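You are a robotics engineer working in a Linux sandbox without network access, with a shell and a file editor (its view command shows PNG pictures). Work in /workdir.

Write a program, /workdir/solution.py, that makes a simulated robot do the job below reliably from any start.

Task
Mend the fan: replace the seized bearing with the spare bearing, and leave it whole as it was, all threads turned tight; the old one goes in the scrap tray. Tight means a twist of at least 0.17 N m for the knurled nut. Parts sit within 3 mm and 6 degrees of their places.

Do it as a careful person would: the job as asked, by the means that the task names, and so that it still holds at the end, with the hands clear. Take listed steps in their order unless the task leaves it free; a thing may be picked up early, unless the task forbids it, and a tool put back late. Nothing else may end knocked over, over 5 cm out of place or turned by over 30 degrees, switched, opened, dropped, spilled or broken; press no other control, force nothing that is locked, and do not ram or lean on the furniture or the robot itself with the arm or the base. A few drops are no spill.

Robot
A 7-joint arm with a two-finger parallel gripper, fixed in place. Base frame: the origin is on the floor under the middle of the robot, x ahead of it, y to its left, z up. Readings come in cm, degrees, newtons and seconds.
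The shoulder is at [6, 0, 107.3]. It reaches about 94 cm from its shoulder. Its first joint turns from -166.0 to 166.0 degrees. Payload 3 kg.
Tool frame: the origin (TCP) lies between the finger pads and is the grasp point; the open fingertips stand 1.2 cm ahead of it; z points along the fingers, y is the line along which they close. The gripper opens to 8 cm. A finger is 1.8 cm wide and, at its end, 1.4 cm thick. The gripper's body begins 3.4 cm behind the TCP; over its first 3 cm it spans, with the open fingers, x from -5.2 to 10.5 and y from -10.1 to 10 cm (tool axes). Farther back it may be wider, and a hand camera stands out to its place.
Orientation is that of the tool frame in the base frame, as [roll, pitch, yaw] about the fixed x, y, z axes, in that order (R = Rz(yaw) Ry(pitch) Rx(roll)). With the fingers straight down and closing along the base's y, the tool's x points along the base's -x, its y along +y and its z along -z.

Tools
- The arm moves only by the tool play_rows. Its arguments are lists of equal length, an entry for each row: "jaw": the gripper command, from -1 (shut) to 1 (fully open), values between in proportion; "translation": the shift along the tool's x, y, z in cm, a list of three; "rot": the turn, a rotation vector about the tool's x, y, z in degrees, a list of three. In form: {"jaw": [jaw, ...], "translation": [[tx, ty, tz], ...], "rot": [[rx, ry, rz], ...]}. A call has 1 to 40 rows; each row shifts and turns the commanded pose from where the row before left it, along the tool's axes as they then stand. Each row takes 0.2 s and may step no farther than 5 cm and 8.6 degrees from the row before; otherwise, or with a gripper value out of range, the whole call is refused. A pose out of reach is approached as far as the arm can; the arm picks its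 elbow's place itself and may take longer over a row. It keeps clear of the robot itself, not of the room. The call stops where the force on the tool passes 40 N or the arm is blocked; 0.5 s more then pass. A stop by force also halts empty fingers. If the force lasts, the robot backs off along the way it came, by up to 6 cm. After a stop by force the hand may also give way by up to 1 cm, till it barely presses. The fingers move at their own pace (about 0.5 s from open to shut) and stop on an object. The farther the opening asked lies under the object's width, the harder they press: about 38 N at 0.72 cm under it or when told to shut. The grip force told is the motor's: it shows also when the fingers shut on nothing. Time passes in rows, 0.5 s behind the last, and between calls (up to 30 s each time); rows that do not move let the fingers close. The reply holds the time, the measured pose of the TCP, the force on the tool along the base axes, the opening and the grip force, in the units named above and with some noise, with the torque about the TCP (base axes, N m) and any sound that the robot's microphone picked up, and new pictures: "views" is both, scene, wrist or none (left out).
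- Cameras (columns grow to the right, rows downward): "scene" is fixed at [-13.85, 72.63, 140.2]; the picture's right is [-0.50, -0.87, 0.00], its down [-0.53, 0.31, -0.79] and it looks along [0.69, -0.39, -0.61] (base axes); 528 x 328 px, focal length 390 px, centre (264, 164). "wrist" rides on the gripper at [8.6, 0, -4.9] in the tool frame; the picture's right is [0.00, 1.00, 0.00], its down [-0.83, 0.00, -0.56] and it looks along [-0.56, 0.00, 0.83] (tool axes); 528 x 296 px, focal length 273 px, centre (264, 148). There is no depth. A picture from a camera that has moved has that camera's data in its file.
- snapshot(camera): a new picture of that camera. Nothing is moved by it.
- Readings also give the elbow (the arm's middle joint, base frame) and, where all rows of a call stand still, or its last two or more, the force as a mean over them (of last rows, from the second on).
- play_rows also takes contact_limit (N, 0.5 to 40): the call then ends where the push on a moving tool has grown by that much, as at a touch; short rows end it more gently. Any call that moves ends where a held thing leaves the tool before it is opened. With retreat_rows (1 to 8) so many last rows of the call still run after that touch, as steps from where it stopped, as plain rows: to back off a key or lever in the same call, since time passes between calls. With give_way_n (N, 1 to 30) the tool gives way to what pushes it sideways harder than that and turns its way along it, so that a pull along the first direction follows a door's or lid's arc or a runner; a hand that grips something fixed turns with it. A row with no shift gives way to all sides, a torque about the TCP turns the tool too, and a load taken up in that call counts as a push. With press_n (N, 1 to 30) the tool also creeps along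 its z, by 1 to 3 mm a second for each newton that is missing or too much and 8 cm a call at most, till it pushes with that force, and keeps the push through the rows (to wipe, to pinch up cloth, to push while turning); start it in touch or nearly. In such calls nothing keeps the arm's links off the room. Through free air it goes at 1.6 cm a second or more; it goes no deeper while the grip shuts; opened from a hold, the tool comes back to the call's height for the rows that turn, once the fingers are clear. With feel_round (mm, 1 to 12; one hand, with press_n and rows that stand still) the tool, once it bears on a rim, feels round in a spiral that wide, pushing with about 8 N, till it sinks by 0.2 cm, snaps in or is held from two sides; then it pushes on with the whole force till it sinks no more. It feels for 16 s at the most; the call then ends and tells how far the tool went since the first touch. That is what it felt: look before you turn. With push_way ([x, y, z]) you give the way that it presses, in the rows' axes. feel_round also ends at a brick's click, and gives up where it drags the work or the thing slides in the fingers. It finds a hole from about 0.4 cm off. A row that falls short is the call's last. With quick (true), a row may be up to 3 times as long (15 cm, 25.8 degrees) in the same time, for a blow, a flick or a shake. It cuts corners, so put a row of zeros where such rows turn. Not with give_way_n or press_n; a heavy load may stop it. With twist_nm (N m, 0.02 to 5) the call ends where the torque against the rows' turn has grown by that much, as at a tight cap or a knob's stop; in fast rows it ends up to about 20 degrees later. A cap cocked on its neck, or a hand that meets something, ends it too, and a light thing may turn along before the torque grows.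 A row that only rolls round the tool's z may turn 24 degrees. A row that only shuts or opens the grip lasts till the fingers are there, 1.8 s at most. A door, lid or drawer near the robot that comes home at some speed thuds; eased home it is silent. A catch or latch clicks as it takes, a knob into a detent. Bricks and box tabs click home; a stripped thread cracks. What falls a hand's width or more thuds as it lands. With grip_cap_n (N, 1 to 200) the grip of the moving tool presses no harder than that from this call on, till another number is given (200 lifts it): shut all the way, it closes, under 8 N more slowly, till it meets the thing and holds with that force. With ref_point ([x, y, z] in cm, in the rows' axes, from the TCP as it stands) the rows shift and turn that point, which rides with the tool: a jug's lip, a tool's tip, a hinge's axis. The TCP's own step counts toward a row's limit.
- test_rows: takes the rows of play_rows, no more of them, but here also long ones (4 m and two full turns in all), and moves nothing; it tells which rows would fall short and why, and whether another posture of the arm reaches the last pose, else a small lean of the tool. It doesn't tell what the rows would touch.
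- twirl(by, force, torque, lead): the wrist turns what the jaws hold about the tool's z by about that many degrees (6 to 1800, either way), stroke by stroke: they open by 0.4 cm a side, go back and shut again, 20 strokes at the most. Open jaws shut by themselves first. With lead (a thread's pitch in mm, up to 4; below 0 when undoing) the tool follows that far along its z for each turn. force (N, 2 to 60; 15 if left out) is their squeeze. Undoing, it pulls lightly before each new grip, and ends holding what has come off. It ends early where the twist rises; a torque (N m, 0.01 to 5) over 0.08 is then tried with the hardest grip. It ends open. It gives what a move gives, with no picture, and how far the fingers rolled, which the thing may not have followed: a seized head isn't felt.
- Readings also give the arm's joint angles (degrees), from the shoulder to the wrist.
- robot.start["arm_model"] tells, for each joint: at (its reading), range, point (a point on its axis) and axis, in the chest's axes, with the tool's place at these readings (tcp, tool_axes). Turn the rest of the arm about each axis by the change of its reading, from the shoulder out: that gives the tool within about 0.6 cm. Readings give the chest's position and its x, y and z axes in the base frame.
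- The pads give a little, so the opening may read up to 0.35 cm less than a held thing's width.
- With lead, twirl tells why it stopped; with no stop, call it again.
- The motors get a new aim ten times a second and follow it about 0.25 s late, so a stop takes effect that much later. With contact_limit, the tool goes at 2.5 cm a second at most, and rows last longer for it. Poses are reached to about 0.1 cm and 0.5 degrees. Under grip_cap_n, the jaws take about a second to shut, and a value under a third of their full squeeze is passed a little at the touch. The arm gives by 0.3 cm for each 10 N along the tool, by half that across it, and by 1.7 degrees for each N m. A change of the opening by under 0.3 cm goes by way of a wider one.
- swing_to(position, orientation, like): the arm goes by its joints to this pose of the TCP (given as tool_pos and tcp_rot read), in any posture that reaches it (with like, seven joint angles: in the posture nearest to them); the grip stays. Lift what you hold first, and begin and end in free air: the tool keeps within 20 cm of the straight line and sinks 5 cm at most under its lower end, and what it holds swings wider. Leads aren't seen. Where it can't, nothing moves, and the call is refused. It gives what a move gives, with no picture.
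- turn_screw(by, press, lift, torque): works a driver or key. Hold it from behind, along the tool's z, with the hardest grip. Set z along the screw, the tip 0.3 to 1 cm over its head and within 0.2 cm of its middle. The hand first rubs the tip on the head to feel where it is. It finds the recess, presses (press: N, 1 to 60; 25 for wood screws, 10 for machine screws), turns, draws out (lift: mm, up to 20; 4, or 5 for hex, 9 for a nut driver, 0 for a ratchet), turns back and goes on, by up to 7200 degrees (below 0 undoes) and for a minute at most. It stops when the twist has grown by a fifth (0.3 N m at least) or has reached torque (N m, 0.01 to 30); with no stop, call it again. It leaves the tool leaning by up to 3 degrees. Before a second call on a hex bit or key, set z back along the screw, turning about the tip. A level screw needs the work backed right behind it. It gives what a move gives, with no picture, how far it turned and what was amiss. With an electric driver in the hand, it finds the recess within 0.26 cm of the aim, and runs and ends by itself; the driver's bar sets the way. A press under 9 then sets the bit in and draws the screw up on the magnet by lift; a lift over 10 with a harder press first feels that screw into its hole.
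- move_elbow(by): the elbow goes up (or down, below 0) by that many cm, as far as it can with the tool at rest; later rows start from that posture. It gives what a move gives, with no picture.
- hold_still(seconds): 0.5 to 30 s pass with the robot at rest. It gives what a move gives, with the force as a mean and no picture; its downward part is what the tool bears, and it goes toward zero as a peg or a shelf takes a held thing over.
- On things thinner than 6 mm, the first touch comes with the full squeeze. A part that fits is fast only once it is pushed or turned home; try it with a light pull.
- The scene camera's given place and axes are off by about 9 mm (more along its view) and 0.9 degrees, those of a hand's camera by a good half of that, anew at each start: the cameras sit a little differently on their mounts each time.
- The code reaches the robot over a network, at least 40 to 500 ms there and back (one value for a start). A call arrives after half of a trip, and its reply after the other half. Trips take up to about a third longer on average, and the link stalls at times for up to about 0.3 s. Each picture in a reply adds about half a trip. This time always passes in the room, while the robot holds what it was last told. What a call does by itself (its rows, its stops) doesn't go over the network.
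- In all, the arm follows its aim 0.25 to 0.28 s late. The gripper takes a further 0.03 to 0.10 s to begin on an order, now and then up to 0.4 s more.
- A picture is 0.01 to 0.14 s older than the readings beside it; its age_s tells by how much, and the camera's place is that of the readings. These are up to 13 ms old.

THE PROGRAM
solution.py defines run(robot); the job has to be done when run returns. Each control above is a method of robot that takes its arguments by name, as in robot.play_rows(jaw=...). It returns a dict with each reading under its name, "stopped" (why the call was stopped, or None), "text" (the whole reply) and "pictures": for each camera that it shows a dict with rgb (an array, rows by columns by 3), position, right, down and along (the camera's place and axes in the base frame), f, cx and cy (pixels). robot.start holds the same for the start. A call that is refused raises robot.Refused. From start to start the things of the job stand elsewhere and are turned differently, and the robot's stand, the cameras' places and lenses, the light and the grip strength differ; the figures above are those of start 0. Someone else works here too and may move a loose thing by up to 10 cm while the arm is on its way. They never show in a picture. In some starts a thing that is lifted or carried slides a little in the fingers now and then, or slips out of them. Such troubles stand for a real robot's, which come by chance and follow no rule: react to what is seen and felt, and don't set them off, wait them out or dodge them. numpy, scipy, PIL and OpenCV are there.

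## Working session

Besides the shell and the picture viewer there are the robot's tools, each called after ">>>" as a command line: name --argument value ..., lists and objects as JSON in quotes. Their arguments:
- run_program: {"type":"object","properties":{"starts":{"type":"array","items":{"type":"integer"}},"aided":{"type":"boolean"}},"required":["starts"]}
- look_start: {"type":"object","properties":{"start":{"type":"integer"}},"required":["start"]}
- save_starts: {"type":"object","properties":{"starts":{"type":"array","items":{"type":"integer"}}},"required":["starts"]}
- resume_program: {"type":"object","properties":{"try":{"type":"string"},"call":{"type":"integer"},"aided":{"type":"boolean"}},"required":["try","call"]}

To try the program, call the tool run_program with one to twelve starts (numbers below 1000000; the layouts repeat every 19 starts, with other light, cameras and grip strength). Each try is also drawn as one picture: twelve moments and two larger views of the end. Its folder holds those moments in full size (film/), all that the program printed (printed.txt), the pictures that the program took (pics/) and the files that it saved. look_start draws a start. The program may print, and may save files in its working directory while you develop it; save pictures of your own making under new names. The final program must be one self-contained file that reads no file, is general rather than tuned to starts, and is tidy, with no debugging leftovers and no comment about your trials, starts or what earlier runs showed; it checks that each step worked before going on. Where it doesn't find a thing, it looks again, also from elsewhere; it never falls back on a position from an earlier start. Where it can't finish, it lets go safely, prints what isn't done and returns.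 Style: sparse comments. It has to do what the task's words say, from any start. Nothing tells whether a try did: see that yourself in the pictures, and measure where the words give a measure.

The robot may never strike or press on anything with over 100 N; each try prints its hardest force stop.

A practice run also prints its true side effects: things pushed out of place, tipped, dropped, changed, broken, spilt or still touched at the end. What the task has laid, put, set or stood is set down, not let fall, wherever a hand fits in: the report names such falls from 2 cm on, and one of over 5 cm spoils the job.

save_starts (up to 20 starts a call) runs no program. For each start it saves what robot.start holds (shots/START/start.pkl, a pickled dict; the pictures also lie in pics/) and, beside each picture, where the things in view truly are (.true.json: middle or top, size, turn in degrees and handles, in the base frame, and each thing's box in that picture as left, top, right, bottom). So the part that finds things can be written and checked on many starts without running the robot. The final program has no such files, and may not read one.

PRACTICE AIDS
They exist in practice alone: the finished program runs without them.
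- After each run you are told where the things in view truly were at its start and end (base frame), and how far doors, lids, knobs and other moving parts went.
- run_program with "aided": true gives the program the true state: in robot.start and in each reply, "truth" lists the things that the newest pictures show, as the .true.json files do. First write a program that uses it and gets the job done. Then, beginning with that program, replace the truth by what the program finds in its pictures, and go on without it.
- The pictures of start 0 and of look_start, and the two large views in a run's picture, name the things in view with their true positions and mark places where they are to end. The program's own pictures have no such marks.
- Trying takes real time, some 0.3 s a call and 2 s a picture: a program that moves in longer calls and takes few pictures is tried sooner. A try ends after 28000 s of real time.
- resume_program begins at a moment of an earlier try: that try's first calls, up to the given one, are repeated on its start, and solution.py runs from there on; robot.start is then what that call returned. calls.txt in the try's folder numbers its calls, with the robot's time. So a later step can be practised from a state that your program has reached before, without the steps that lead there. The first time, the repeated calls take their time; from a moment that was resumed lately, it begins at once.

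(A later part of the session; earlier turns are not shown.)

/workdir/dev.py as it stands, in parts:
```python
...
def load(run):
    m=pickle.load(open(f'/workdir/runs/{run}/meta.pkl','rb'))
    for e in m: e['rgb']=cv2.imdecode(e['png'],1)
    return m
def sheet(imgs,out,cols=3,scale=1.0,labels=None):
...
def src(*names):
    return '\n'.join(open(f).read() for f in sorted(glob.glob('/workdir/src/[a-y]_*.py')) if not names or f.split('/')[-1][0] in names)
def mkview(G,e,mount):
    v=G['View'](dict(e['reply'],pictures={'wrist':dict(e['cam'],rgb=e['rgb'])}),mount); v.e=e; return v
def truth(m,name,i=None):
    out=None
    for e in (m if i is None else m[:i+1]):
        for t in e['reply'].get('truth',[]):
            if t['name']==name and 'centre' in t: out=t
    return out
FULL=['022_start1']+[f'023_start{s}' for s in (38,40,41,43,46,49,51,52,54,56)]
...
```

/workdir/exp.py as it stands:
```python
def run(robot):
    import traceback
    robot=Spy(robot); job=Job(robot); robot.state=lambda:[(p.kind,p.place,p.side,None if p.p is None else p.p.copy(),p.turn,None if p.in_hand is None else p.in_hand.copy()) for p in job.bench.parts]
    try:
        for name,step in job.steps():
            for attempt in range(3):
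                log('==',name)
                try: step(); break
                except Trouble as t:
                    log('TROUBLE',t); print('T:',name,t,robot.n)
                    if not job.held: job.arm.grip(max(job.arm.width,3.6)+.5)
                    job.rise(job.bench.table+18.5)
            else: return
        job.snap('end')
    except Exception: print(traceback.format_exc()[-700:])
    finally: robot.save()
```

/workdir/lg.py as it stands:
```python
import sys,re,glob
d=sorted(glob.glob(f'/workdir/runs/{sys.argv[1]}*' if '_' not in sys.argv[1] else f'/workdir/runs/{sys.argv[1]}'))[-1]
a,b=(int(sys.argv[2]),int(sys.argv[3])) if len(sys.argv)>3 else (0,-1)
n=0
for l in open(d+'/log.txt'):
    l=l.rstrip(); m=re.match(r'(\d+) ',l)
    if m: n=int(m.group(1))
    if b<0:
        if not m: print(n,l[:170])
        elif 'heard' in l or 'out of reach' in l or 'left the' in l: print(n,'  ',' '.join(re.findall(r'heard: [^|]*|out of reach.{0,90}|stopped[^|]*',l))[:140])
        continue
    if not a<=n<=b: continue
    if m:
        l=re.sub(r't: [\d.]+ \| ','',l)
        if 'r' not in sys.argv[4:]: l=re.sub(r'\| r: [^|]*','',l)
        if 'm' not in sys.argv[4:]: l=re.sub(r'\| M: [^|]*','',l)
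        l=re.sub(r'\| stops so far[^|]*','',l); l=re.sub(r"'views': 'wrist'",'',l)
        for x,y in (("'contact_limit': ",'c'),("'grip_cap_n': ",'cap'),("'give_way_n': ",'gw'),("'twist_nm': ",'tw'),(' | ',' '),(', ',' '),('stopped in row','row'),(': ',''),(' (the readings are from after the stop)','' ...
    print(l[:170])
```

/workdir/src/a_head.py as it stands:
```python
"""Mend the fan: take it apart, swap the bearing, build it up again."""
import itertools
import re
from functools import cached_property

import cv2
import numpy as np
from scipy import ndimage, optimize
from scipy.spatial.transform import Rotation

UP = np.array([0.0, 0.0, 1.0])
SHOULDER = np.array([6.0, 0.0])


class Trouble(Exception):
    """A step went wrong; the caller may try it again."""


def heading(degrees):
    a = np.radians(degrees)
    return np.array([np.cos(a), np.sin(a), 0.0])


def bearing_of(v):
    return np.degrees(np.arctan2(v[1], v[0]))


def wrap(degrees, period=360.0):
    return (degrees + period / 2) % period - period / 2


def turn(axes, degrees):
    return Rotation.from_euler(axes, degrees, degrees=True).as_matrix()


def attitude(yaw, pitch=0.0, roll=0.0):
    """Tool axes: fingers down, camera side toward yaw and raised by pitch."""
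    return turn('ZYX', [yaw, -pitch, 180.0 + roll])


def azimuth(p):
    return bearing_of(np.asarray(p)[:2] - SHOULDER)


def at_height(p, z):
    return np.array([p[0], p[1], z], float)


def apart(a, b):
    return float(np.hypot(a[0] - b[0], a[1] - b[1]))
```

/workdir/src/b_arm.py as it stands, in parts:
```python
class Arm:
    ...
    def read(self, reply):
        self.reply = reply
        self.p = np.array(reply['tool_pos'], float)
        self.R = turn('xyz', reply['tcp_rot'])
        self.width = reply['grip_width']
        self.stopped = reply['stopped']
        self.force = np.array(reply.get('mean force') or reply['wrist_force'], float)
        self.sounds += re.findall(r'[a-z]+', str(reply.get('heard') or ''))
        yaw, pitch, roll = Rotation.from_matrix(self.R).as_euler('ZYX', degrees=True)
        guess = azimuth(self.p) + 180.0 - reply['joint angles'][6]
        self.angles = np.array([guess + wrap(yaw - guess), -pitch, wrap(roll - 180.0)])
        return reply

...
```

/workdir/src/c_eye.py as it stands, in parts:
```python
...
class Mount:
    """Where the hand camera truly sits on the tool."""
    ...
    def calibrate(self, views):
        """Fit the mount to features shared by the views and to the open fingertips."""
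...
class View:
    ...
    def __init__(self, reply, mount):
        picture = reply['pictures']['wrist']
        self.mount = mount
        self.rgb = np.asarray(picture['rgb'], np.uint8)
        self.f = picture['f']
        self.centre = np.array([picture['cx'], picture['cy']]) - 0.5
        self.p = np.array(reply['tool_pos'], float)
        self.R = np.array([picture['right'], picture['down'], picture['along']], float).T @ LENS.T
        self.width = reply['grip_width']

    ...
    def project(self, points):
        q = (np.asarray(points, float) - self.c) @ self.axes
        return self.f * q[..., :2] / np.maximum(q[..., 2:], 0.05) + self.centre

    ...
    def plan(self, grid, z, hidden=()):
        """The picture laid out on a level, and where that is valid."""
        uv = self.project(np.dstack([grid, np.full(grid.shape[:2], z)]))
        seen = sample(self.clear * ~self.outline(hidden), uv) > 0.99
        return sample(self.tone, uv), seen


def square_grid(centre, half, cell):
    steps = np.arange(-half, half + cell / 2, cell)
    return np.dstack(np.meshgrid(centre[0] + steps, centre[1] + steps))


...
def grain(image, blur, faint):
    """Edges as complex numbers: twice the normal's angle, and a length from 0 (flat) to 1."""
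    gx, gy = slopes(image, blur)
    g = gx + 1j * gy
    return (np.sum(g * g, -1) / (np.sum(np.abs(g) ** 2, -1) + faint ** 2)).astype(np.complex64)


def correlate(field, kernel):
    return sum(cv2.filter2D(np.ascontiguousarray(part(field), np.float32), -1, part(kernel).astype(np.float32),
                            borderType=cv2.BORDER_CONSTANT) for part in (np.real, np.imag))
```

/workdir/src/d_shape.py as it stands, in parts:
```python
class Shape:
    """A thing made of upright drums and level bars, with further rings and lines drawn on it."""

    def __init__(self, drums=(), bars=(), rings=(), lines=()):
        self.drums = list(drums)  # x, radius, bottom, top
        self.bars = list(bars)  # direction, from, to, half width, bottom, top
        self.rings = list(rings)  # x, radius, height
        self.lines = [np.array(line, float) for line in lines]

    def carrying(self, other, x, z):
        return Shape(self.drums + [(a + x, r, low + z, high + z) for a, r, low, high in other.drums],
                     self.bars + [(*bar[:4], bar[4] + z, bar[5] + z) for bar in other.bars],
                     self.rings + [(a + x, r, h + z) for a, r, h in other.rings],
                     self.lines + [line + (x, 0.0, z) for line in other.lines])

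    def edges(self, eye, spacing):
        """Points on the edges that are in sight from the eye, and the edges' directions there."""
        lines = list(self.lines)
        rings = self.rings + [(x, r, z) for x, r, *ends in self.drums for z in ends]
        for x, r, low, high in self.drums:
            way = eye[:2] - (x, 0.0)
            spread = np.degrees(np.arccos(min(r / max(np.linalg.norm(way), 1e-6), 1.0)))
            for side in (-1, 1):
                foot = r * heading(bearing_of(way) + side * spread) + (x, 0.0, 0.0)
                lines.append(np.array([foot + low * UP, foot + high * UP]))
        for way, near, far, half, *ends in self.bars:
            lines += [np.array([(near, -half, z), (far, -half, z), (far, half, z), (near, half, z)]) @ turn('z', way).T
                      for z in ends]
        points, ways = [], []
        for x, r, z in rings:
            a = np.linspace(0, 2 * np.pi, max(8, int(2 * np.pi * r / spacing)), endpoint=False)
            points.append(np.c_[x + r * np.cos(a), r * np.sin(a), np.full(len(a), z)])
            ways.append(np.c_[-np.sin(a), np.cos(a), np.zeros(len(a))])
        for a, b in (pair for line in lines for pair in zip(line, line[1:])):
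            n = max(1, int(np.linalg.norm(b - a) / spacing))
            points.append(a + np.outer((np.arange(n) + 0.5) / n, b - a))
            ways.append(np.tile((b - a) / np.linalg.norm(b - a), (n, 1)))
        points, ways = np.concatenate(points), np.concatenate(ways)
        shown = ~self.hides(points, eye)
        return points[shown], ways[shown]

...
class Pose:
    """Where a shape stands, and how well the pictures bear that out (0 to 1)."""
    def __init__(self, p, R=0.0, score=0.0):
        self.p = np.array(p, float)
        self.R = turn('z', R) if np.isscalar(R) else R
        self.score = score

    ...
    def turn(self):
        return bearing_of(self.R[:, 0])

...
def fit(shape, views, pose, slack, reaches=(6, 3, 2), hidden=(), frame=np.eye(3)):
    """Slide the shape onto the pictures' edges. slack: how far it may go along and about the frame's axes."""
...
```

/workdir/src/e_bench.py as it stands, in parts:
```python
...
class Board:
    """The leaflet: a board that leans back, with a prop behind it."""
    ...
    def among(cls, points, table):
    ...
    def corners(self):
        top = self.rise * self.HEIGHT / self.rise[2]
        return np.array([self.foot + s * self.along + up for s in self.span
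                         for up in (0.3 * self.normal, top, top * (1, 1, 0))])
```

View /workdir/v/a.png

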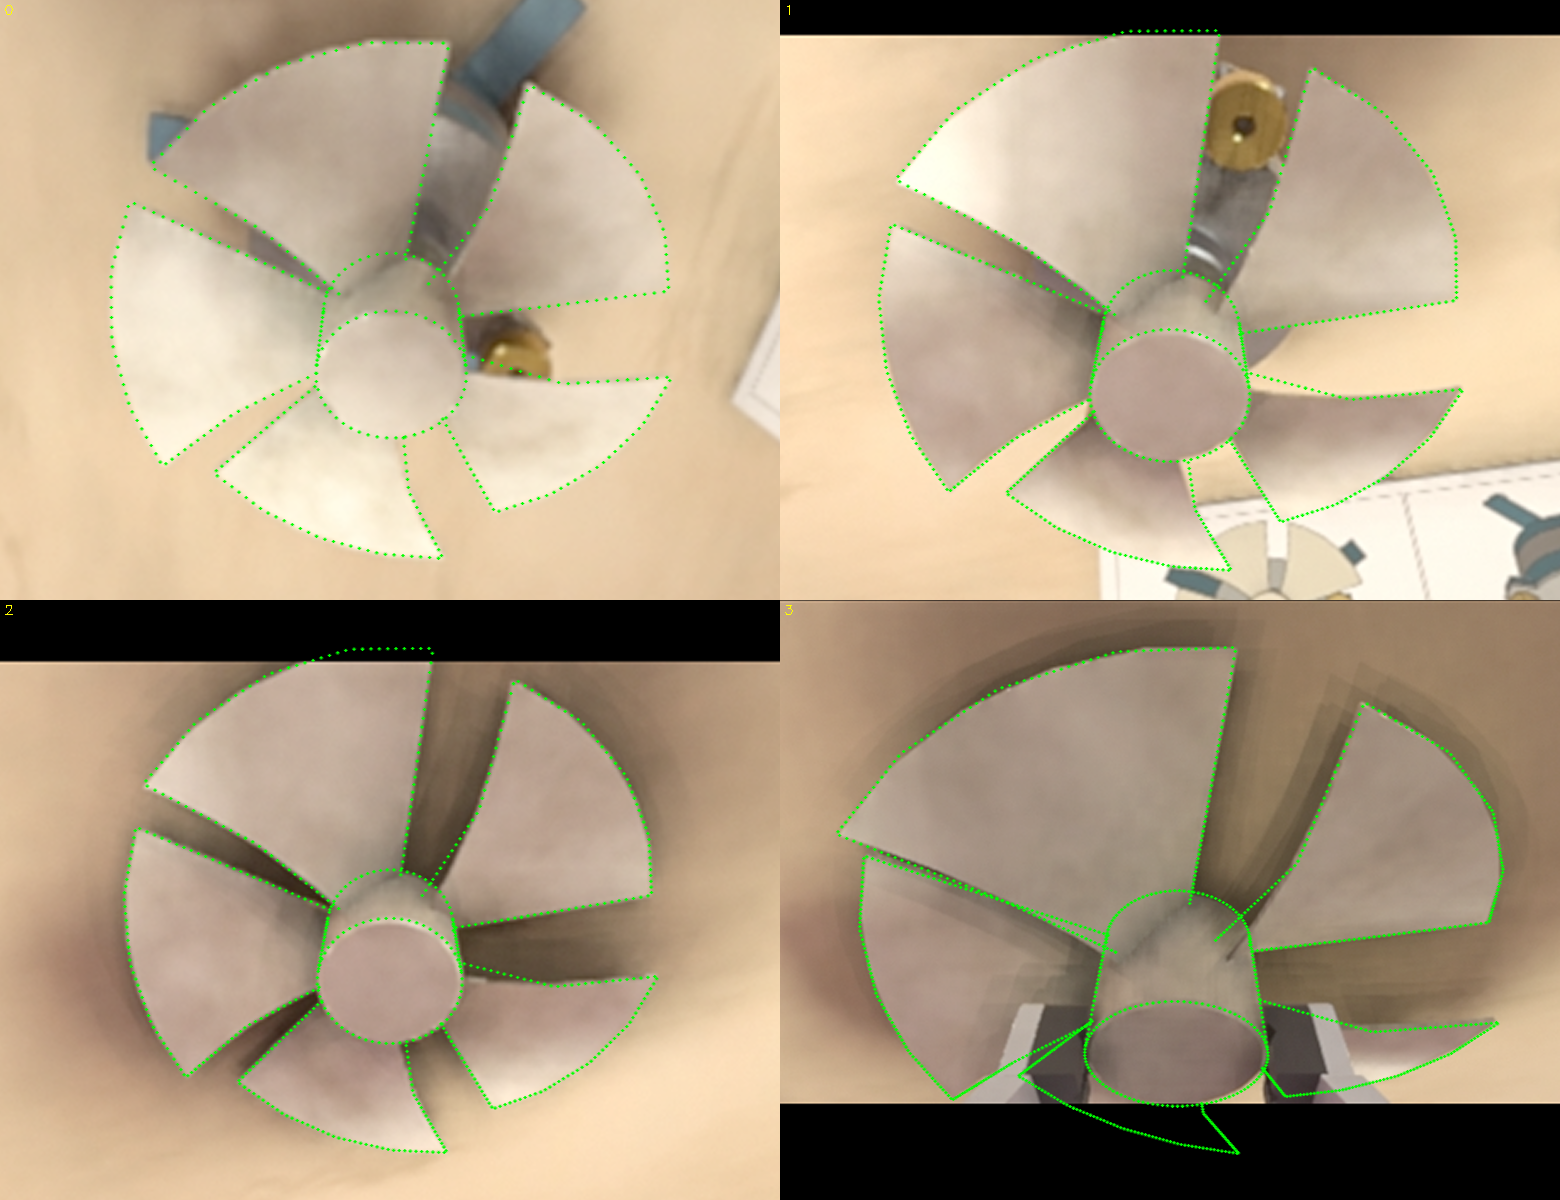

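```bash
cd /workdir && cat >> src/d_shape.py <<'E'


def edge_plan(views, grid, z, hidden=()):
    """The views' edges on a level, averaged, and how many views see each place."""
    total, count = np.zeros(grid.shape[:2], np.complex64), np.zeros(grid.shape[:2], np.float32)
    for view in views:
        image, seen = view.plan(grid, z, hidden)
        if seen.any():
            seen = cv2.erode(seen.astype(np.uint8), np.ones((3, 3), np.uint8))
            total, count = total + seen * grain(image, 0.8, 1.3 * view.faint), count + seen
    return total / (count + 0.5), count


def stencil(points, ways, cell):
    half = int(np.abs(points[:, :2]).max() / cell) + 3
    kernel = np.zeros((2 * half + 1,) * 2, np.complex64)
    column, row = np.round(points[:, :2] / cell).astype(int).T + half
    np.add.at(kernel, (row, column), -(ways[:, 0] + 1j * ways[:, 1]) ** 2 / len(points))
    return kernel


def peaks(response, count, spread):
    """Indices of the highest local maxima."""
    where = np.argwhere(response == ndimage.maximum_filter(response, spread))
    return [tuple(i) for i in where[np.argsort(-response[tuple(where.T)])[:count]]]


def likely_poses(shape, views, centre, half, cell, count=4, hidden=()):
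    """Where about the centre the shape may be standing upright."""
    grid = square_grid(centre, half + shape.radius, cell)
    field = edge_plan(views, grid, centre[2] + shape.level, hidden)[0]
    points, ways = shape.edges(1e3 * UP, cell / 2)
    flat = (np.abs(points[:, 2] - shape.level) < 0.8) & (np.abs(ways[:, 2]) < 0.5)
    turns = np.arange(0.0, shape.period, np.degrees(1.5 * cell / shape.radius)) if shape.period else [0.0]
    responses = np.array([correlate(field, stencil(points[flat] @ turn('z', a).T, ways[flat] @ turn('z', a).T, cell))
                          for a in turns])
    response = responses.max(0) * (np.abs(grid - centre[:2]).max(-1) <= half)
    return [Pose(at_height(grid[i], centre[2]), turns[responses[:, i[0], i[1]].argmax()], response[i])
            for i in peaks(response, count, int(shape.radius / cell) | 1) if response[i] > 0.05]


def ears(half, far, low, high):
    return [(way, 4.2, far, half, low, high) for way in (0, 180)]


def oblong(x, y, z, corner=0.7):
    return ([[(side * x, corner - y, z), (side * x, y - corner, z)] for side in (-1, 1)]
            + [[(corner - x, side * y, z), (x - corner, side * y, z)] for side in (-1, 1)])


BLADE = [(1.9, -23, 0.5), (7.52, -23, 0.5), (7.52, -8.5, 0.87), (7.52, 6, 1.24), (7.52, 20.7, 1.62), (7.52, 35.3, 2.0),
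         (4.7, 29.4, 2.0), (1.9, 23.5, 2.0)]
IMPELLER = Shape([(0, 1.88, 0.6, 3.15)], level=1.25, radius=7.6, period=72,
                 lines=[[r * heading(a + 72 * k) + z * UP for r, a, z in BLADE] for k in range(5)])
SHIELD = Shape([(0, 4.5, 0, 0.38), (0, 1.82, 1.1, 2.6)], ears(1.0, 6.3, 0, 0.37),
               [(0, 0.6, 2.6), (5.3, 0.32, 0.37), (-5.3, 0.32, 0.37)], level=0.3, radius=6.4, period=180)
NUT = Shape([(0, 1.14, 0.7, 1.7), (0, 0.55, 0, 0.7)], rings=[(0, 0.27, 1.7), (0, 0.27, 0)], level=1.7, radius=1.2)
OLD_BEARING = Shape([(0, 1.5, 0, 0.9)], rings=[(0, 0.52, 0.9), (0, 0.52, 0)], level=0.9, radius=1.5)
SPARE_BEARING = Shape([(0, 1.5, 0, 0.9)], rings=[(0, r, z) for r in (0.52, 0.79, 1.21) for z in (0, 0.9)], level=0.9, radius=1.5)
MOTOR = Shape([(0, 4.5, 0.85, 6.2), (0, 0.49, 6.2, 12.46), (5.3, 0.25, 6.2, 7.68), (-5.3, 0.25, 6.2, 7.68)],
              ears(0.93, 6.12, 5.8, 6.15) + [(way, 4.0, 8.9, 0.78, 0, 0.2) for way in (90, 210, 330)],
              level=6.2, radius=6.4, period=180)
ROTOR = Shape(rings=[(0, 4.16, 0), (0, 2.1, 0.07)])
TRAY = Shape(lines=oblong(5.0, 6.5, 2.45) + oblong(4.7, 6.2, 2.45), level=2.45, radius=8.2, period=180)
E
python3 - <<'E'
s=open('/workdir/src/d_shape.py').read()
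s=s.replace('''    def __init__(self, drums=(), bars=(), rings=(), lines=()):
''','''    def __init__(self, drums=(), bars=(), rings=(), lines=(), level=0.0, radius=0.0, period=0):
        self.level, self.radius, self.period = level, radius, period  # of its outline from above
''')
s=s.replace('''                     self.lines + [line + (x, 0.0, z) for line in other.lines])''','''                     self.lines + [line + (x, 0.0, z) for line in other.lines], self.level, self.radius, self.period)''')
s=s.replace('''            points.append(a + np.outer((np.arange(n) + 0.5) / n, b - a))''','''            points.append(a + np.outer((np.arange(n) + 0.5) / n, b - a))''')
open('/workdir/src/d_shape.py','w').write(s)
E
cat > v/f0.py <<'E'
def spot_impeller(views, centre, half, tables):
    grid = square_grid(centre, half, 0.6)
    a = np.arange(0.0, 360.0, 2.0)
    ring = stencil(np.array([7.5 * heading(b) for b in a]), np.array([heading(b + 90) for b in a]), 0.6)
    response = np.array([correlate(edge_plan(views, grid, z + 11.85)[0], ring) for z in tables])
    out=[]
    for k, *i in peaks(response, 5, (5, 11, 11)):
        for pose in likely_poses(IMPELLER, views, at_height(grid[tuple(i)], tables[k] + 10.6), 1.5, 0.4, 1):
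            q=fit(IMPELLER, views, pose, (1.5, 1.5, 2.0, 0, 0, 4), (8,5,3,2)); q.r=(response[k,i[0],i[1]],pose.score); out.append(q)
    return sorted(out,key=lambda q:-q.score)
E
cat > v/s7.py <<'E'
import sys,time; sys.path.insert(0,'/workdir')
from dev import *
exec(src('a','c','d')); exec(open('v/f0.py').read())
for r in FULL:
    m=load(r); mt=Mount(); V=[mkview(globals(),e,mt) for e in m if e['tag'] in('','pan')]
    t=truth(m,'fan impeller',14); t0=time.time()
    try: mt.calibrate(V); ok='cal'
    except Trouble as e: ok='NOCAL'
    x=pickle.load(open(f'runs/{r}/mount.pkl','rb'))
    n=sum(0<u[0]<528 and 0<u[1]<296 for u in [v.project(t['centre']) for v in V])
    Q=spot_impeller(V,np.array([45.,0,0]),75,np.arange(60,91,2.))
    print(r,ok,np.abs(mt.x-x).max().round(2),n,Q[0].p-at_height(t['centre'],84.6),round(wrap(Q[0].turn-t['yaw'],72),1),[(round(q.score,2),round(float(q.r[0]),2),round(float(q.r[1]),2)) for q in Q[:3]],round(time.time()-t0,1))
E
time python3 v/s7.py 2>&1 | sed 's/np.float64//g'
```

```text
022_start1 cal 0.04 6 [-0.01 -0.05 -0.03] -0.5 [((0.73), 0.5, 0.41), ((0.15), 0.35, 0.08), ((0.14), 0.32, 0.19)] 3.5
023_start38 cal 0.1 7 [-0.05 -0.08  0.11] 0.3 [((0.68), 0.49, 0.42), ((0.16), 0.51, 0.1), ((0.15), 0.5, 0.09)] 3.7
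023_start40 cal 0.07 3 [ 0.11 -0.11  0.01] 0.2 [((0.6), 0.38, 0.24), ((0.16), 0.49, 0.09), ((0.15), 0.33, 0.12)] 3.3
023_start41 cal 0.12 2 [-5.28 12.01 -3.99] 15.7 [((0.17), 0.35, 0.15), ((0.15), 0.36, 0.13), ((0.14), 0.39, 0.1)] 3.5
023_start43 cal 0.06 5 [ 0.08  0.06 -0.1 ] -0.7 [((0.74), 0.37, 0.46), ((0.18), 0.48, 0.09), ((0.17), 0.33, 0.09)] 3.5
023_start46 cal 0.06 5 [-0.02 -0.05  0.09] 0.1 [((0.67), 0.51, 0.41), ((0.2), 0.37, 0.12), ((0.13), 0.6, 0.11)] 3.6
023_start49 cal 0.09 4 [-2.18 32.51 -8.6 ] 25.7 [((0.17), 0.57, 0.09), ((0.16), 0.39, 0.15), ((0.14), 0.36, 0.07)] 3.4
023_start51 cal 0.04 6 [ 0.02 -0.03  0.06] 0.0 [((0.73), 0.54, 0.48), ((0.12), 0.39, 0.12), ((0.12), 0.37, 0.1)] 3.8
023_start52 cal 0.14 4 [-2.53 -1.06 -9.17] -4.2 [((0.19), 0.51, 0.13), ((0.12), 0.32, 0.13), ((0.09), 0.4, 0.09)] 3.5
023_start54 cal 0.07 2 [ 0.15 -0.08  0.13] -0.4 [((0.66), 0.38, 0.32), ((0.17), 0.34, 0.15), ((0.16), 0.35, 0.14)] 3.5
023_start56 cal 0.07 4 [ 0.1  -0.06  0.08] -0.3 [((0.73), 0.48, 0.41), ((0.18), 0.49, 0.11), ((0.15), 0.42, 0.12)] 3.6
real	0m41.229s
user	0m42.931s
sys	0m0.492s
```

```bash
cd /workdir && cat > v/f0.py <<'E'
def spot_impeller(views, centre, half, tables):
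    C=[pose for z in tables for pose in likely_poses(IMPELLER, views, at_height(centre, z + 10.6), half, 0.6, 3)]
    out=[]
    for pose in sorted(C,key=lambda q:-q.score)[:6]:
        q=fit(IMPELLER, views, pose, (1.5, 1.5, 2.0, 0, 0, 4), (8,5,3,2)); q.r=(pose.p[2],pose.score); out.append(q)
    return sorted(out,key=lambda q:-q.score)
E
sed -i 's/for q in Q\[:3\]/for q in Q[:6]/' v/s7.py; time python3 v/s7.py 2>&1 | sed 's/np.float64//g; s/[(]//g'
```

```text
022_start1 cal 0.04 6 [-0.01 -0.05 -0.03] -0.5 [0.73), 82.6, 0.31), 0.73), 80.6, 0.24), 0.73), 86.6, 0.3), 0.73), 84.6, 0.34), 0.21), 90.6, 0.21), 0.15), 90.6, 0.22)] 12.4
023_start38 cal 0.1 7 [-0.05 -0.08  0.11] 0.3 [0.68), 84.6, 0.35), 0.68), 86.6, 0.28), 0.68), 82.6, 0.31), 0.68), 80.6, 0.24), 0.17), 84.6, 0.2), 0.13), 82.6, 0.21)] 12.2
023_start40 cal 0.07 3 [ 0.12 -0.07 -0.03] 0.2 [0.6), 82.6, 0.22), 0.6), 84.6, 0.25), 0.6), 86.6, 0.19), 0.6), 80.6, 0.19), 0.16), 80.6, 0.19), 0.14), 82.6, 0.2)] 12.0
023_start41 cal 0.12 2 [ 0.18 -0.33  0.35] 0.3 [0.61), 86.6, 0.23), 0.61), 84.6, 0.28), 0.18), 76.6, 0.24), 0.17), 78.6, 0.23), 0.16), 80.6, 0.23), 0.13), 82.6, 0.22)] 12.0
023_start43 cal 0.06 5 [ 0.08  0.06 -0.1 ] -0.7 [0.74), 86.6, 0.29), 0.74), 84.6, 0.35), 0.74), 82.6, 0.25), 0.18), 90.6, 0.22), 0.18), 86.6, 0.22), 0.16), 88.6, 0.21)] 12.3
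023_start46 cal 0.06 5 [-0.02 -0.05  0.09] 0.2 [0.67), 86.6, 0.3), 0.67), 88.6, 0.22), 0.67), 80.6, 0.23), 0.67), 84.6, 0.35), 0.67), 82.6, 0.3), 0.14), 82.6, 0.22)] 12.4
023_start49 cal 0.09 4 [-0.2  -0.15  0.13] -0.6 [0.6), 82.6, 0.24), 0.6), 84.6, 0.26), 0.6), 86.6, 0.23), 0.15), 70.6, 0.21), 0.12), 72.6, 0.22), 0.11), 74.6, 0.21)] 12.1
023_start51 cal 0.04 6 [ 0.02 -0.03  0.06] 0.0 [0.73), 80.6, 0.26), 0.73), 82.6, 0.36), 0.73), 84.6, 0.45), 0.73), 88.6, 0.24), 0.73), 86.6, 0.36), 0.14), 88.6, 0.23)] 12.4
023_start52 cal 0.14 4 [-0.14 -0.21  0.13] -0.2 [0.66), 84.6, 0.26), 0.66), 82.6, 0.22), 0.65), 86.6, 0.22), 0.15), 74.6, 0.18), 0.15), 80.6, 0.2), 0.13), 80.6, 0.18)] 12.0
023_start54 cal 0.07 2 [ 0.12 -0.04  0.08] -0.4 [0.66), 80.6, 0.22), 0.66), 78.6, 0.19), 0.66), 82.6, 0.28), 0.66), 84.6, 0.3), 0.66), 88.6, 0.21), 0.66), 86.6, 0.29)] 12.1
023_start56 cal 0.07 4 [ 0.1  -0.05  0.07] -0.3 [0.73), 80.6, 0.27), 0.73), 88.6, 0.25), 0.73), 86.6, 0.34), 0.73), 82.6, 0.33), 0.73), 84.6, 0.37), 0.16), 82.6, 0.25)] 12.3
real	2m16.427s
user	2m18.200s
sys	0m0.376s
```

```bash
cd /workdir && python3 - <<'E'
s=open('/workdir/src/d_shape.py').read()
s=s.replace('''    return total / (count + 0.5), count
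''','''    field = total / (count + 0.5)
    return field - ndimage.gaussian_filter(field, 3.0), count
''')
open('/workdir/src/d_shape.py','w').write(s)
E
sed -i 's/np.arange(60,91,2.)/np.arange(61.5,91,3.)/' v/s7.py; python3 -m cProfile -s tottime v/s7.py 2>&1 | sed 's/np.float64//g; s/[(]//g' | head -28
```

```text
022_start1 cal 0.04 6 [-0.01 -0.05 -0.03] -0.5 [0.73), 81.1, 0.18), 0.73), 84.1, 0.26), 0.73), 87.1, 0.22), 0.21), 90.1, 0.18), 0.16), 90.1, 0.17), 0.13), 93.1, 0.16)] 8.7
023_start38 cal 0.1 7 [-0.05 -0.08  0.11] 0.3 [0.68), 84.1, 0.28), 0.68), 87.1, 0.22), 0.68), 81.1, 0.15), 0.2), 84.1, 0.14), 0.17), 87.1, 0.15), 0.13), 84.1, 0.15)] 8.4
023_start40 cal 0.07 3 [ 0.11 -0.1  -0.  ] 0.2 [0.6), 84.1, 0.2), 0.6), 87.1, 0.15), 0.6), 81.1, 0.14), 0.16), 84.1, 0.13), 0.14), 81.1, 0.13), 0.11), 75.1, 0.13)] 8.1
023_start41 cal 0.12 2 [ 0.16 -0.18  0.24] 0.2 [0.61), 84.1, 0.23), 0.61), 87.1, 0.18), 0.6), 81.1, 0.15), 0.2), 90.1, 0.15), 0.18), 78.1, 0.17), 0.16), 81.1, 0.18)] 8.2
023_start43 cal 0.06 5 [ 0.08  0.06 -0.1 ] -0.7 [0.74), 87.1, 0.21), 0.74), 84.1, 0.28), 0.18), 93.1, 0.16), 0.16), 87.1, 0.15), 0.15), 90.1, 0.16), 0.11), 93.1, 0.15)] 8.3
023_start46 cal 0.06 5 [-0.02 -0.05  0.09] 0.2 [0.67), 87.1, 0.21), 0.67), 81.1, 0.15), 0.67), 84.1, 0.24), 0.14), 84.1, 0.15), 0.13), 81.1, 0.14), 0.12), 78.1, 0.12)] 8.3
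023_start49 cal 0.09 4 [-0.21 -0.15  0.14] -0.6 [0.6), 84.1, 0.19), 0.6), 81.1, 0.14), 0.6), 87.1, 0.16), 0.13), 84.1, 0.14), 0.12), 75.1, 0.14), 0.1), 72.1, 0.16)] 8.0
023_start51 cal 0.04 6 [ 0.02 -0.03  0.06] 0.0 [0.73), 81.1, 0.19), 0.73), 84.1, 0.32), 0.73), 87.1, 0.28), 0.14), 87.1, 0.14), 0.13), 90.1, 0.16), 0.1), 93.1, 0.14)] 8.3
023_start52 cal 0.14 4 [-0.13 -0.2   0.12] -0.2 [0.66), 84.1, 0.19), 0.65), 87.1, 0.16), 0.15), 81.1, 0.15), 0.14), 72.1, 0.13), 0.12), 78.1, 0.15), 0.11), 81.1, 0.13)] 8.0
023_start54 cal 0.07 2 [ 0.12 -0.05  0.09] -0.4 [0.66), 81.1, 0.15), 0.66), 84.1, 0.23), 0.66), 90.1, 0.13), 0.66), 87.1, 0.19), 0.15), 78.1, 0.13), 0.14), 78.1, 0.14)] 8.2
023_start56 cal 0.07 4 [ 0.1  -0.06  0.08] -0.3 [0.73), 87.1, 0.25), 0.73), 81.1, 0.18), 0.73), 84.1, 0.27), 0.19), 87.1, 0.19), 0.18), 90.1, 0.18), 0.16), 84.1, 0.17)] 8.2
         5208688 function calls 5189293 primitive calls) in 93.229 seconds

   Ordered by: internal time

   ncalls  tottime  percall  cumtime  percall filename:linenofunction)
     2420   65.527    0.027   65.527    0.027 {filter2D}
    25162    4.270    0.000    4.270    0.000 {method 'reduce' of 'numpy.ufunc' objects}
       77    2.844    0.037    2.844    0.037 {method 'detectAndCompute' of 'cv2.Feature2D' objects}
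     4418    2.309    0.001    2.516    0.001 <string>:183project)
      505    1.740    0.003    1.740    0.003 {imdecode}
     5910    1.628    0.000    1.628    0.000 {remap}
     1958    1.369    0.001    4.414    0.002 <string>:283edges)
      770    1.205    0.002    4.928    0.006 <string>:254grain)
     1694    0.582    0.000    0.582    0.000 {Sobel}
      957    0.516    0.001    0.528    0.001 _shape_base_impl.py:676dstack)
      847    0.494    0.001    0.494    0.001 {GaussianBlur}
   151306    0.474    0.000    0.874    0.000 _linalg.py:2623norm)
```

```bash
cd /workdir && python3 - <<'E'
s=open('/workdir/src/d_shape.py').read()
s=s.replace("import ndimage, optimize","import ndimage, optimize, signal")
open('/workdir/src/d_shape.py','w').write(s)
s=open('/workdir/src/a_head.py').read()
s=s.replace("import ndimage, optimize","import ndimage, optimize, signal")
open('/workdir/src/a_head.py','w').write(s)
s=open('/workdir/src/c_eye.py').read()
i=s.index('def correlate')
s=s[:i]+'''def correlate(field, kernel):
    return signal.fftconvolve(field, np.conj(kernel[::-1, ::-1]), 'same').real
'''
open('/workdir/src/c_eye.py','w').write(s)
import sys; sys.path.insert(0,'/workdir')
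from dev import *
for r in ('023_start49','023_start38'):
    m=load(r)
    for e in m[::5]+[m[-1]]:
        p=e['reply']['tool_pos']; print(e['n'],e['tag'][:10],np.round(p),round(np.degrees(np.arctan2(p[1],p[0]-6))),np.round(e['reply']['joint angles']),np.round(e['reply']['elbow']))
E
python3 lg.py 023_start49 | tail -8; grep -m1 "out of reach" runs/023_start49/log.txt | cut -c1-600; python3 - <<'E'
import pickle
s=pickle.load(open('/workdir/shots/0/start.pkl','rb')); print([j['range'] for j in s['arm_model']['joints']] if 'joints' in s['arm_model'] else s['arm_model'])
E
```

```text
0  [ 14. -40. 108.] -78 [-77. -26.  -1. 143.  -1.  63. -78.] [  4.   6. 139.]
5 pan [ 14. -40. 120.] -78 [-99. -29.  16. 128.   8.  81.  32.] [  9.   8. 139.]
10 over [ 43. -26. 118.] -35 [-65. -22.  26. 123.  10.  77. -48.] [  7.   6. 139.]
16 hub [ 51. -31.  96.] -34 [-55.   9.  21. 125.  -5.  47.   4.] [ 16.  -8. 137.]
152 motor [ 51. -31.  94.] -35 [-153.  -25.  116.  124.   31.   48. -122.] [ 24.   1. 135.]
198 scrapped [51.  5. 84.] 6 [ -97.  -39.  110.  141.   62.   42. -126.] [ 16.  21. 130.]
233 motor [ 51. -31.  92.] -35 [-143.  -44.  103.  122.   52.   59.  -65.] [ 30.   7. 129.]
277 before shi [ 52. -31.  92.] -34 [-141.  -56.   97.  121.   63.   68.  -69.] [ 32.  10. 124.]
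304 before nut [ 51. -37.  90.] -39 [-161.  -37.  118.  118.   43.   51. -199.] [ 29.   1. 130.]
351 before nut [ 52. -26.  90.] -30 [-138.  -39.  107.  128.   50.   52. -195.] [ 27.   9. 131.]
387 motor [ 51. -31.  92.] -35 [-140.  -57.   96.  122.   64.   69.  -71.] [ 32.  11. 124.]
0  [ 40.  15. 106.] 24 [ 22. -30.   2. 150.   1.  60.  23.] [ -2.  -3. 138.]
5 pan [ 40.  15. 120.] 24 [ 35. -34.  -8. 132.  -4.  82. -35.] [ -2.  -7. 138.]
10 over [ 47.  25. 118.] 31 [ 37. -15.  -5. 119.  -1.  76.  41.] [  6.  -1. 140.]
16 hub [55. 30. 96.] 32 [ 34.  12.  -3. 120.   1.  48.  -0.] [ 19.   8. 136.]
146 motor [56. 30. 94.] 32 [ 15.  16.  18. 119.  -7.  46.   6.] [ 21.   7. 136.]
189 scrapped [33. 61. 83.] 66 [ 36.  44.  35.  99. -34.  47. -49.] [ 25.  20. 125.]
224 motor [55. 30. 93.] 31 [  6.  18.  26. 120. -11.  44. -61.] [ 22.   5. 135.]
270 before shi [55. 30. 92.] 31 [  8.  17.  24. 121. -10.  44. -61.] [ 22.   6. 135.]
302 before nut [61. 31. 90.] 30 [ 12.  27.  18. 109. -12.  46. -18.] [ 26.   7. 132.]
352 before nut [50. 29. 90.] 33 [ 12.  13.  21. 131.  -8.  37. -16.] [ 19.   6. 136.]
399 table impe [74. 10. 87.] 8 [  4.  38.   5.  94.  -5.  48. -12.] [ 32.   3. 127.]
436 end [ 55.  30. 104.] 31 [ 10.   8.  22. 115.  -3.  58. -66.] [ 17.   5. 138.]
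436 end [ 55.  30. 104.] 31 [ 10.   8.  22. 115.  -3.  58. -66.] [ 17.   5. 138.]
389    out of reach, approached as far as the arm can: row 6 (row 6: joint 1 at its end (1 is at the shoulder
389 TROUBLE the arm did not get there (out of reach)
390 == fit the impeller
392    out of reach, approached as far as the arm can: row 1 (row 1: joint 1 at its end (1 is at the shoulder
392 TROUBLE the arm did not get there (out of reach)
393 == fit the impeller
395    out of reach, approached as far as the arm can: row 1 (row 1: joint 1 at its end (1 is at the shoulder
395 TROUBLE the arm did not get there (out of reach)
389 8  t: 1003.9 | p: [49.91, -45.66, 92.36] | r: [-179.9, -0.3, 151.6] | f: [-0.3, 0.1, -0.5] | M: [0.04, 0.01, 0.01] | w: 6.0 | g: 0.0 | out of reach, approached as far as the arm can: row 6 (row 6: joint 1 at its end (1 is at the shoulder); short by 2.2 cm and 4.0 degrees) | stops so far: 1, the hardest at 40 N 
{'at': [71.96, -29.92, 0.43, 152.38, 0.25, 57.54, 72.2], 'range': [[-164.0, 164.0], [-99.0, 99.0], [-164.0, 164.0], [6.0, 174.0], [-164.0, 164.0], [-33.0, 179.0], [-209.0, 119.0]], 'point': [[6.0, 0.0, 0.0], [6.0, 0.0, 0.0], [1.12, -14.99, 27.39], [3.27, -8.17, 31.5], [14.5, 26.91, 17.86], [14.5, 26.91, 17.86], [17.19, 35.29, 7.16]], 'axis': [[0.0, 0.0, 1.0], [-0.9509, 0.3096, 0.0], [-0.1545, -0.4743, 0.8667], [-0.9528, 0.3035, -0.0037], [0.258, 0.8034, -0.5366], [-0.9521, 0.3058, 0.0], [0.0, 0.0001, -1.0]], 'slides': [False, False, False, False, False, False, False], 'tcp': [17.19, 35.29, -2.84], 'tool_axes': [[-1.0, 0.0001, 0.0], [0.0001, 1.0, 0.0001], [0.0, 0.0001, -1.0]]}
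```

```bash
cd /workdir && cp exp.py v/exp_full.py && cat > solution.py <<'E'
import numpy as np
def run(robot):
    def show(n,r): print(n,r['time'],np.round(r['tool_pos'],1),np.round(r['tcp_rot'],1),np.round(r['joint angles']),np.round(r['elbow']),r['stopped'],[l for l in r['text'].split('\n') if not l.startswith(('time','tool','tcp','wrist','moment','grip','grasp','joint a','elbow:','chest'))])
    s=robot.start; show('s',s)
    r=robot.play_rows(jaw=[0]*4,translation=[[0,0,-3]]*4,rot=[[0,0,0]]*4); show('up',r)
    r=robot.move_elbow(by=20); show('elbow',r)
    p=r['tool_pos']; az=np.degrees(np.arctan2(p[1],p[0]-6)); j=r['joint angles']
    try:
        r=robot.swing_to(position=list(p),orientation=list(r['tcp_rot']),like=[float(az),10,0,j[3],0,50,j[6]]); show('swing',r)
    except robot.Refused as e: print(e)
E
```

```text
(no output)
```

>>> resume_program --try "runs/023_start49" --call 152

```text
start 49: the program ran to its end; ended at 411 s after 3 calls; force stops 0; side effects: none; picture: runs/024_start49/film.png
truly, at the start (base frame, cm): exhaust fan motor middle [53.2, -31.4, 80.3], turned -94.0 degrees; end shield middle [51.4, -31.2, 81.5], turned -94.0 degrees; spare bearing middle [34.8, -27.2, 74.4], turned 13.0 degrees; knurled nut middle [51.8, -26.0, 81.4], turned -94.0 degrees; knurled nut middle [51.0, -36.5, 81.4], turned -94.0 degrees; fan impeller middle [51.4, -31.2, 86.2], turned -94.0 degrees; tray top [51.0, 5.0, 74.4], turned -90.0 degrees
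truly, at the end (base frame, cm): exhaust fan motor middle [53.2, -31.5, 80.3], turned -94.0 degrees; end shield middle [51.3, -31.3, 81.5], turned -93.0 degrees; spare bearing middle [34.8, -27.2, 74.4], turned 13.0 degrees; knurled nut middle [39.9, -17.4, 74.8], turned -166.0 degrees; knurled nut middle [50.4, -12.7, 74.8], turned 174.0 degrees; fan impeller middle [48.9, -53.3, 75.6], turned -100.0 degrees; tray top [51.0, 5.0, 74.4], turned -90.0 degrees; fan leaflet middle [74.1, -30.4, 87.3], turned -90.0 degrees
s 404.3 [ 51.4 -31.5  93.6] [-179.8    0.3 -114.1] [-106.   40.   77.  122.  -48.   57.  -69.] [  7. -23. 130.] None ["joints allow a turn about the tool's z of: [210.0, -150.0]"]
up 406.3 [ 51.4 -31.5 105.5] [-1.800e+02  1.000e-01 -1.142e+02] [-116.   36.   93.  117.  -39.   70.  -74.] [  5. -20. 133.] None ["joints allow a turn about the tool's z of: [210.0, -150.0]"]
elbow 407.9 [ 51.4 -31.4 105.5] [-1.799e+02  1.000e-01 -1.142e+02] [-110.    7.   77.  119.   -8.   60.  -95.] [ 11.  -8. 138.] None ['out of reach, approached as far as the arm can: row 1']
swing 410.9 [ 51.4 -31.5 105.5] [-180.     0.2 -114.1] [ -49.    2.   14.  119.   -0.   59. -100.] [ 13.  -5. 139.] None []
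```

>>> resume_program --try "runs/023_start49" --call 16

```text
start 49: the program ran to its end; ended at 40 s after 3 calls; force stops 0; side effects: none; picture: runs/025_start49/film.png
truly, at the start (base frame, cm): exhaust fan motor middle [53.2, -31.4, 80.3], turned -94.0 degrees; end shield middle [51.4, -31.2, 81.5], turned -94.0 degrees; spare bearing middle [34.8, -27.2, 74.4], turned 13.0 degrees; knurled nut middle [51.8, -26.0, 81.4], turned -94.0 degrees; knurled nut middle [51.0, -36.5, 81.4], turned -94.0 degrees; fan impeller middle [51.4, -31.2, 86.2], turned -94.0 degrees; tray top [51.0, 5.0, 74.4], turned -90.0 degrees
truly, at the end (base frame, cm): exhaust fan motor middle [53.2, -31.4, 80.3], turned -94.0 degrees; end shield middle [51.4, -31.2, 81.5], turned -94.0 degrees; spare bearing middle [34.8, -27.2, 74.4], turned 13.0 degrees; knurled nut middle [51.8, -26.0, 81.4], turned -94.0 degrees; fan impeller middle [51.4, -31.2, 86.2], turned -94.0 degrees; tray top [51.0, 5.0, 74.4], turned -90.0 degrees; fan leaflet middle [74.1, -30.4, 87.3], turned -90.0 degrees
s 35.6 [ 51.4 -31.   96.1] [-180.    -0.3  145.5] [-63.  10.  29. 125.  -6.  47.   5.] [ 15.  -9. 137.] None ["joints allow a turn about the tool's z of: [110.0, -240.0]"]
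up 37.1 [ 51.5 -31.  107.9] [-179.9   -0.3  145.4] [-62.   0.  28. 117.  -0.  63.   0.] [ 13.  -5. 139.] None ["joints allow a turn about the tool's z of: [110.0, -200.0]"]
elbow 38.0 [ 51.5 -31.  107.9] [-179.9   -0.3  145.4] [-62.   0.  28. 117.  -0.  63.   0.] [ 13.  -5. 139.] None ['out of reach, approached as far as the arm can: row 1']
swing 39.8 [ 51.5 -31.  107.9] [-179.9   -0.3  145.4] [-62.   0.  28. 117.  -0.  63.   0.] [ 13.  -5. 139.] None []
```

```bash
cd /workdir && cat > v/f1.py <<'E'
def post(middle, radius, height):
    return np.array([middle + radius * heading(a) + z * UP for a in range(0, 360, 30) for z in (0.0, height)])

def tinted(views, centre, half, z, tint, radius, hidden, count=5):
    """Places on a level where a round patch stands out from the table in the given colour."""
    cell = 0.3
    grid = square_grid(centre, half, cell)
    total, weight = np.zeros(grid.shape[:2]), np.zeros(grid.shape[:2])
    for view in views:
        image, seen = view.plan(grid, z, hidden)
        hue, seen = image[..., 1:] @ np.float32(tint), seen.astype(np.float32)
        near, far = (ndimage.gaussian_filter(hue * seen, s / cell) / (ndimage.gaussian_filter(seen, s / cell) + 1e-3) for s in (0.5*radius, 2.0*radius))
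        total, weight = total + (near - far) * seen, weight + seen
    response = total / (weight + 0.5)
    return [Pose(at_height(grid[i], centre[2]), 0.0, response[i]) for i in peaks(response, count, 9)]

def table_edges(views, middle, hidden):
    cell=0.5
    grid = square_grid(middle, 75.0, cell)
    field, count = edge_plan(views, grid, middle[2], hidden)
    return grid, field, count
E
cat > v/s8.py <<'E'
import sys,time; sys.path.insert(0,'/workdir')
from dev import *
exec(src('a','c','d','e')); exec(open('v/f1.py').read())
ims=[]; S={}
for r in FULL:
    m=load(r); mt=Mount(); V=[mkview(globals(),e,mt) for e in m if e['tag'] in('','pan','over','fan')]
    t=truth(m,'fan impeller',14); t0=time.time(); P=mt.calibrate(V)
    q=fit(IMPELLER,V[-3:],Pose(at_height(t['centre'],84.8),t['yaw']),(1,1,1,0,0,3)); q2=fit(IMPELLER,V[-8:],q,(1,1,1,0,0,3))
    mid=at_height(q.p,74); board=Board.among(P,74.); hid=[board.corners(),post(mid,9.5,1),post(mid,5,10),post(mid+10.6*UP,7.8,3)]
    C=likely_poses(TRAY,V,mid,60,0.5,4,hid); T=[fit(TRAY,V,c,(1,1,0,0,0,4),hidden=hid) for c in C]; tt=truth(m,'scrap tray',14)
    B=tinted(V,mid,55,74.9,(-.4,.9),1.5,hid); F=[fit(SPARE_BEARING,V,c,(.7,.7,0,0,0,0),(4,2),hidden=hid) for c in B]; tb=truth(m,'spare bearing',14)
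    print(r[4:],(q.p[2]-84.6).round(2),(q2.p[2]-84.6).round(2),'tray',(T[0].p-tt['centre'])[:2],round(wrap(T[0].turn-tt['yaw'],180),1),np.array([c.score for c in C]),np.array([c.score for c in T]),'sp',(F[0].p-tb['centre'])[:2],np.array([c.score for c in B[:3]]),np.array([c.score for c in F[:3]]),round(time.time()-t0,1))
    g,f,c=table_edges(V,mid,hid); S[r]=(g,f,c,mid,T[0])
    hsv=np.dstack([(np.angle(f)/np.pi*90+90),np.full(f.shape,255),np.clip(np.abs(f)*500,0,255)]).astype(np.uint8); ims.append(cv2.cvtColor(hsv,cv2.COLOR_HSV2RGB))
pickle.dump({k:v[:4] for k,v in S.items()},open('v/E.pkl','wb'))
sheet(ims,'v/a.png',4,1.3,FULL)
E
time python3 v/s8.py
```

```text
start1 0.01 -0.0 tray [ 0.02 -0.19] -0.1 [0.33 0.22 0.22 0.2 ] [0.67 0.29 0.34 0.38] sp [ 0.01 -0.01] [0.36 0.12 0.11] [0.64 0.09 0.2 ] 3.0
start38 -0.01 0.01 tray [ 0.08 -0.23] -0.7 [0.4  0.24 0.23 0.22] [0.66 0.3  0.52 0.24] sp [-0.01 -0.05] [0.33 0.12 0.11] [0.49 0.1  0.12] 3.3
start40 -0.0 0.0 tray [ 0.13 -0.2 ] -0.2 [0.35 0.22 0.18 0.16] [0.64 0.55 0.24 0.2 ] sp [ 0.05 -0.13] [0.29 0.09 0.09] [0.56 0.07 0.08] 2.4
start41 -0.0 0.01 tray [-0.02 -0.06] -0.2 [0.4  0.2  0.2  0.19] [0.67 0.26 0.57 0.29] sp [-0.05 -0.01] [0.37 0.17 0.14] [0.55 0.11 0.08] 2.8
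start43 -0.03 -0.03 tray [ 0.21 -0.07] -0.5 [0.36 0.22 0.2  0.19] [0.67 0.28 0.28 0.31] sp [ 0.2  -0.02] [0.34 0.11 0.1 ] [0.57 0.07 0.06] 2.9
start46 0.0 0.02 tray [ 0.06 -0.08] -0.4 [0.33 0.2  0.18 0.17] [0.57 0.29 0.2  0.24] sp [0.   0.05] [0.32 0.12 0.11] [0.52 0.1  0.14] 3.3
start49 -0.01 0.0 tray [-0.09 -0.16] -1.0 [0.39 0.24 0.23 0.2 ] [0.69 0.29 0.33 0.35] sp [-0.04 -0.01] [0.31 0.11 0.11] [0.59 0.05 0.13] 3.0
start51 -0.0 0.02 tray [ 0.21 -0.12] -0.6 [0.38 0.23 0.21 0.21] [0.66 0.18 0.45 0.31] sp [ 0.03 -0.14] [0.37 0.2  0.11] [0.53 0.06 0.18] 3.6
start52 0.04 0.04 tray [-0.01 -0.05] -0.1 [0.36 0.19 0.18 0.17] [0.63 0.31 0.3  0.21] sp [-0.01  0.03] [0.39 0.12 0.1 ] [0.51 0.15 0.15] 2.7
start54 0.03 0.03 tray [ 0.09 -0.12] -0.1 [0.34 0.19 0.19 0.18] [0.62 0.22 0.33 0.3 ] sp [ 0.09 -0.02] [0.36 0.12 0.12] [0.59 0.09 0.13] 2.6
start56 -0.0 -0.01 tray [-0.06 -0.03] -0.1 [0.36 0.22 0.2  0.2 ] [0.67 0.2  0.27 0.28] sp [0.02 0.05] [0.28 0.14 0.11] [0.62 0.04 0.12] 3.3
real	0m38.859s
user	0m47.600s
sys	0m1.683s
```

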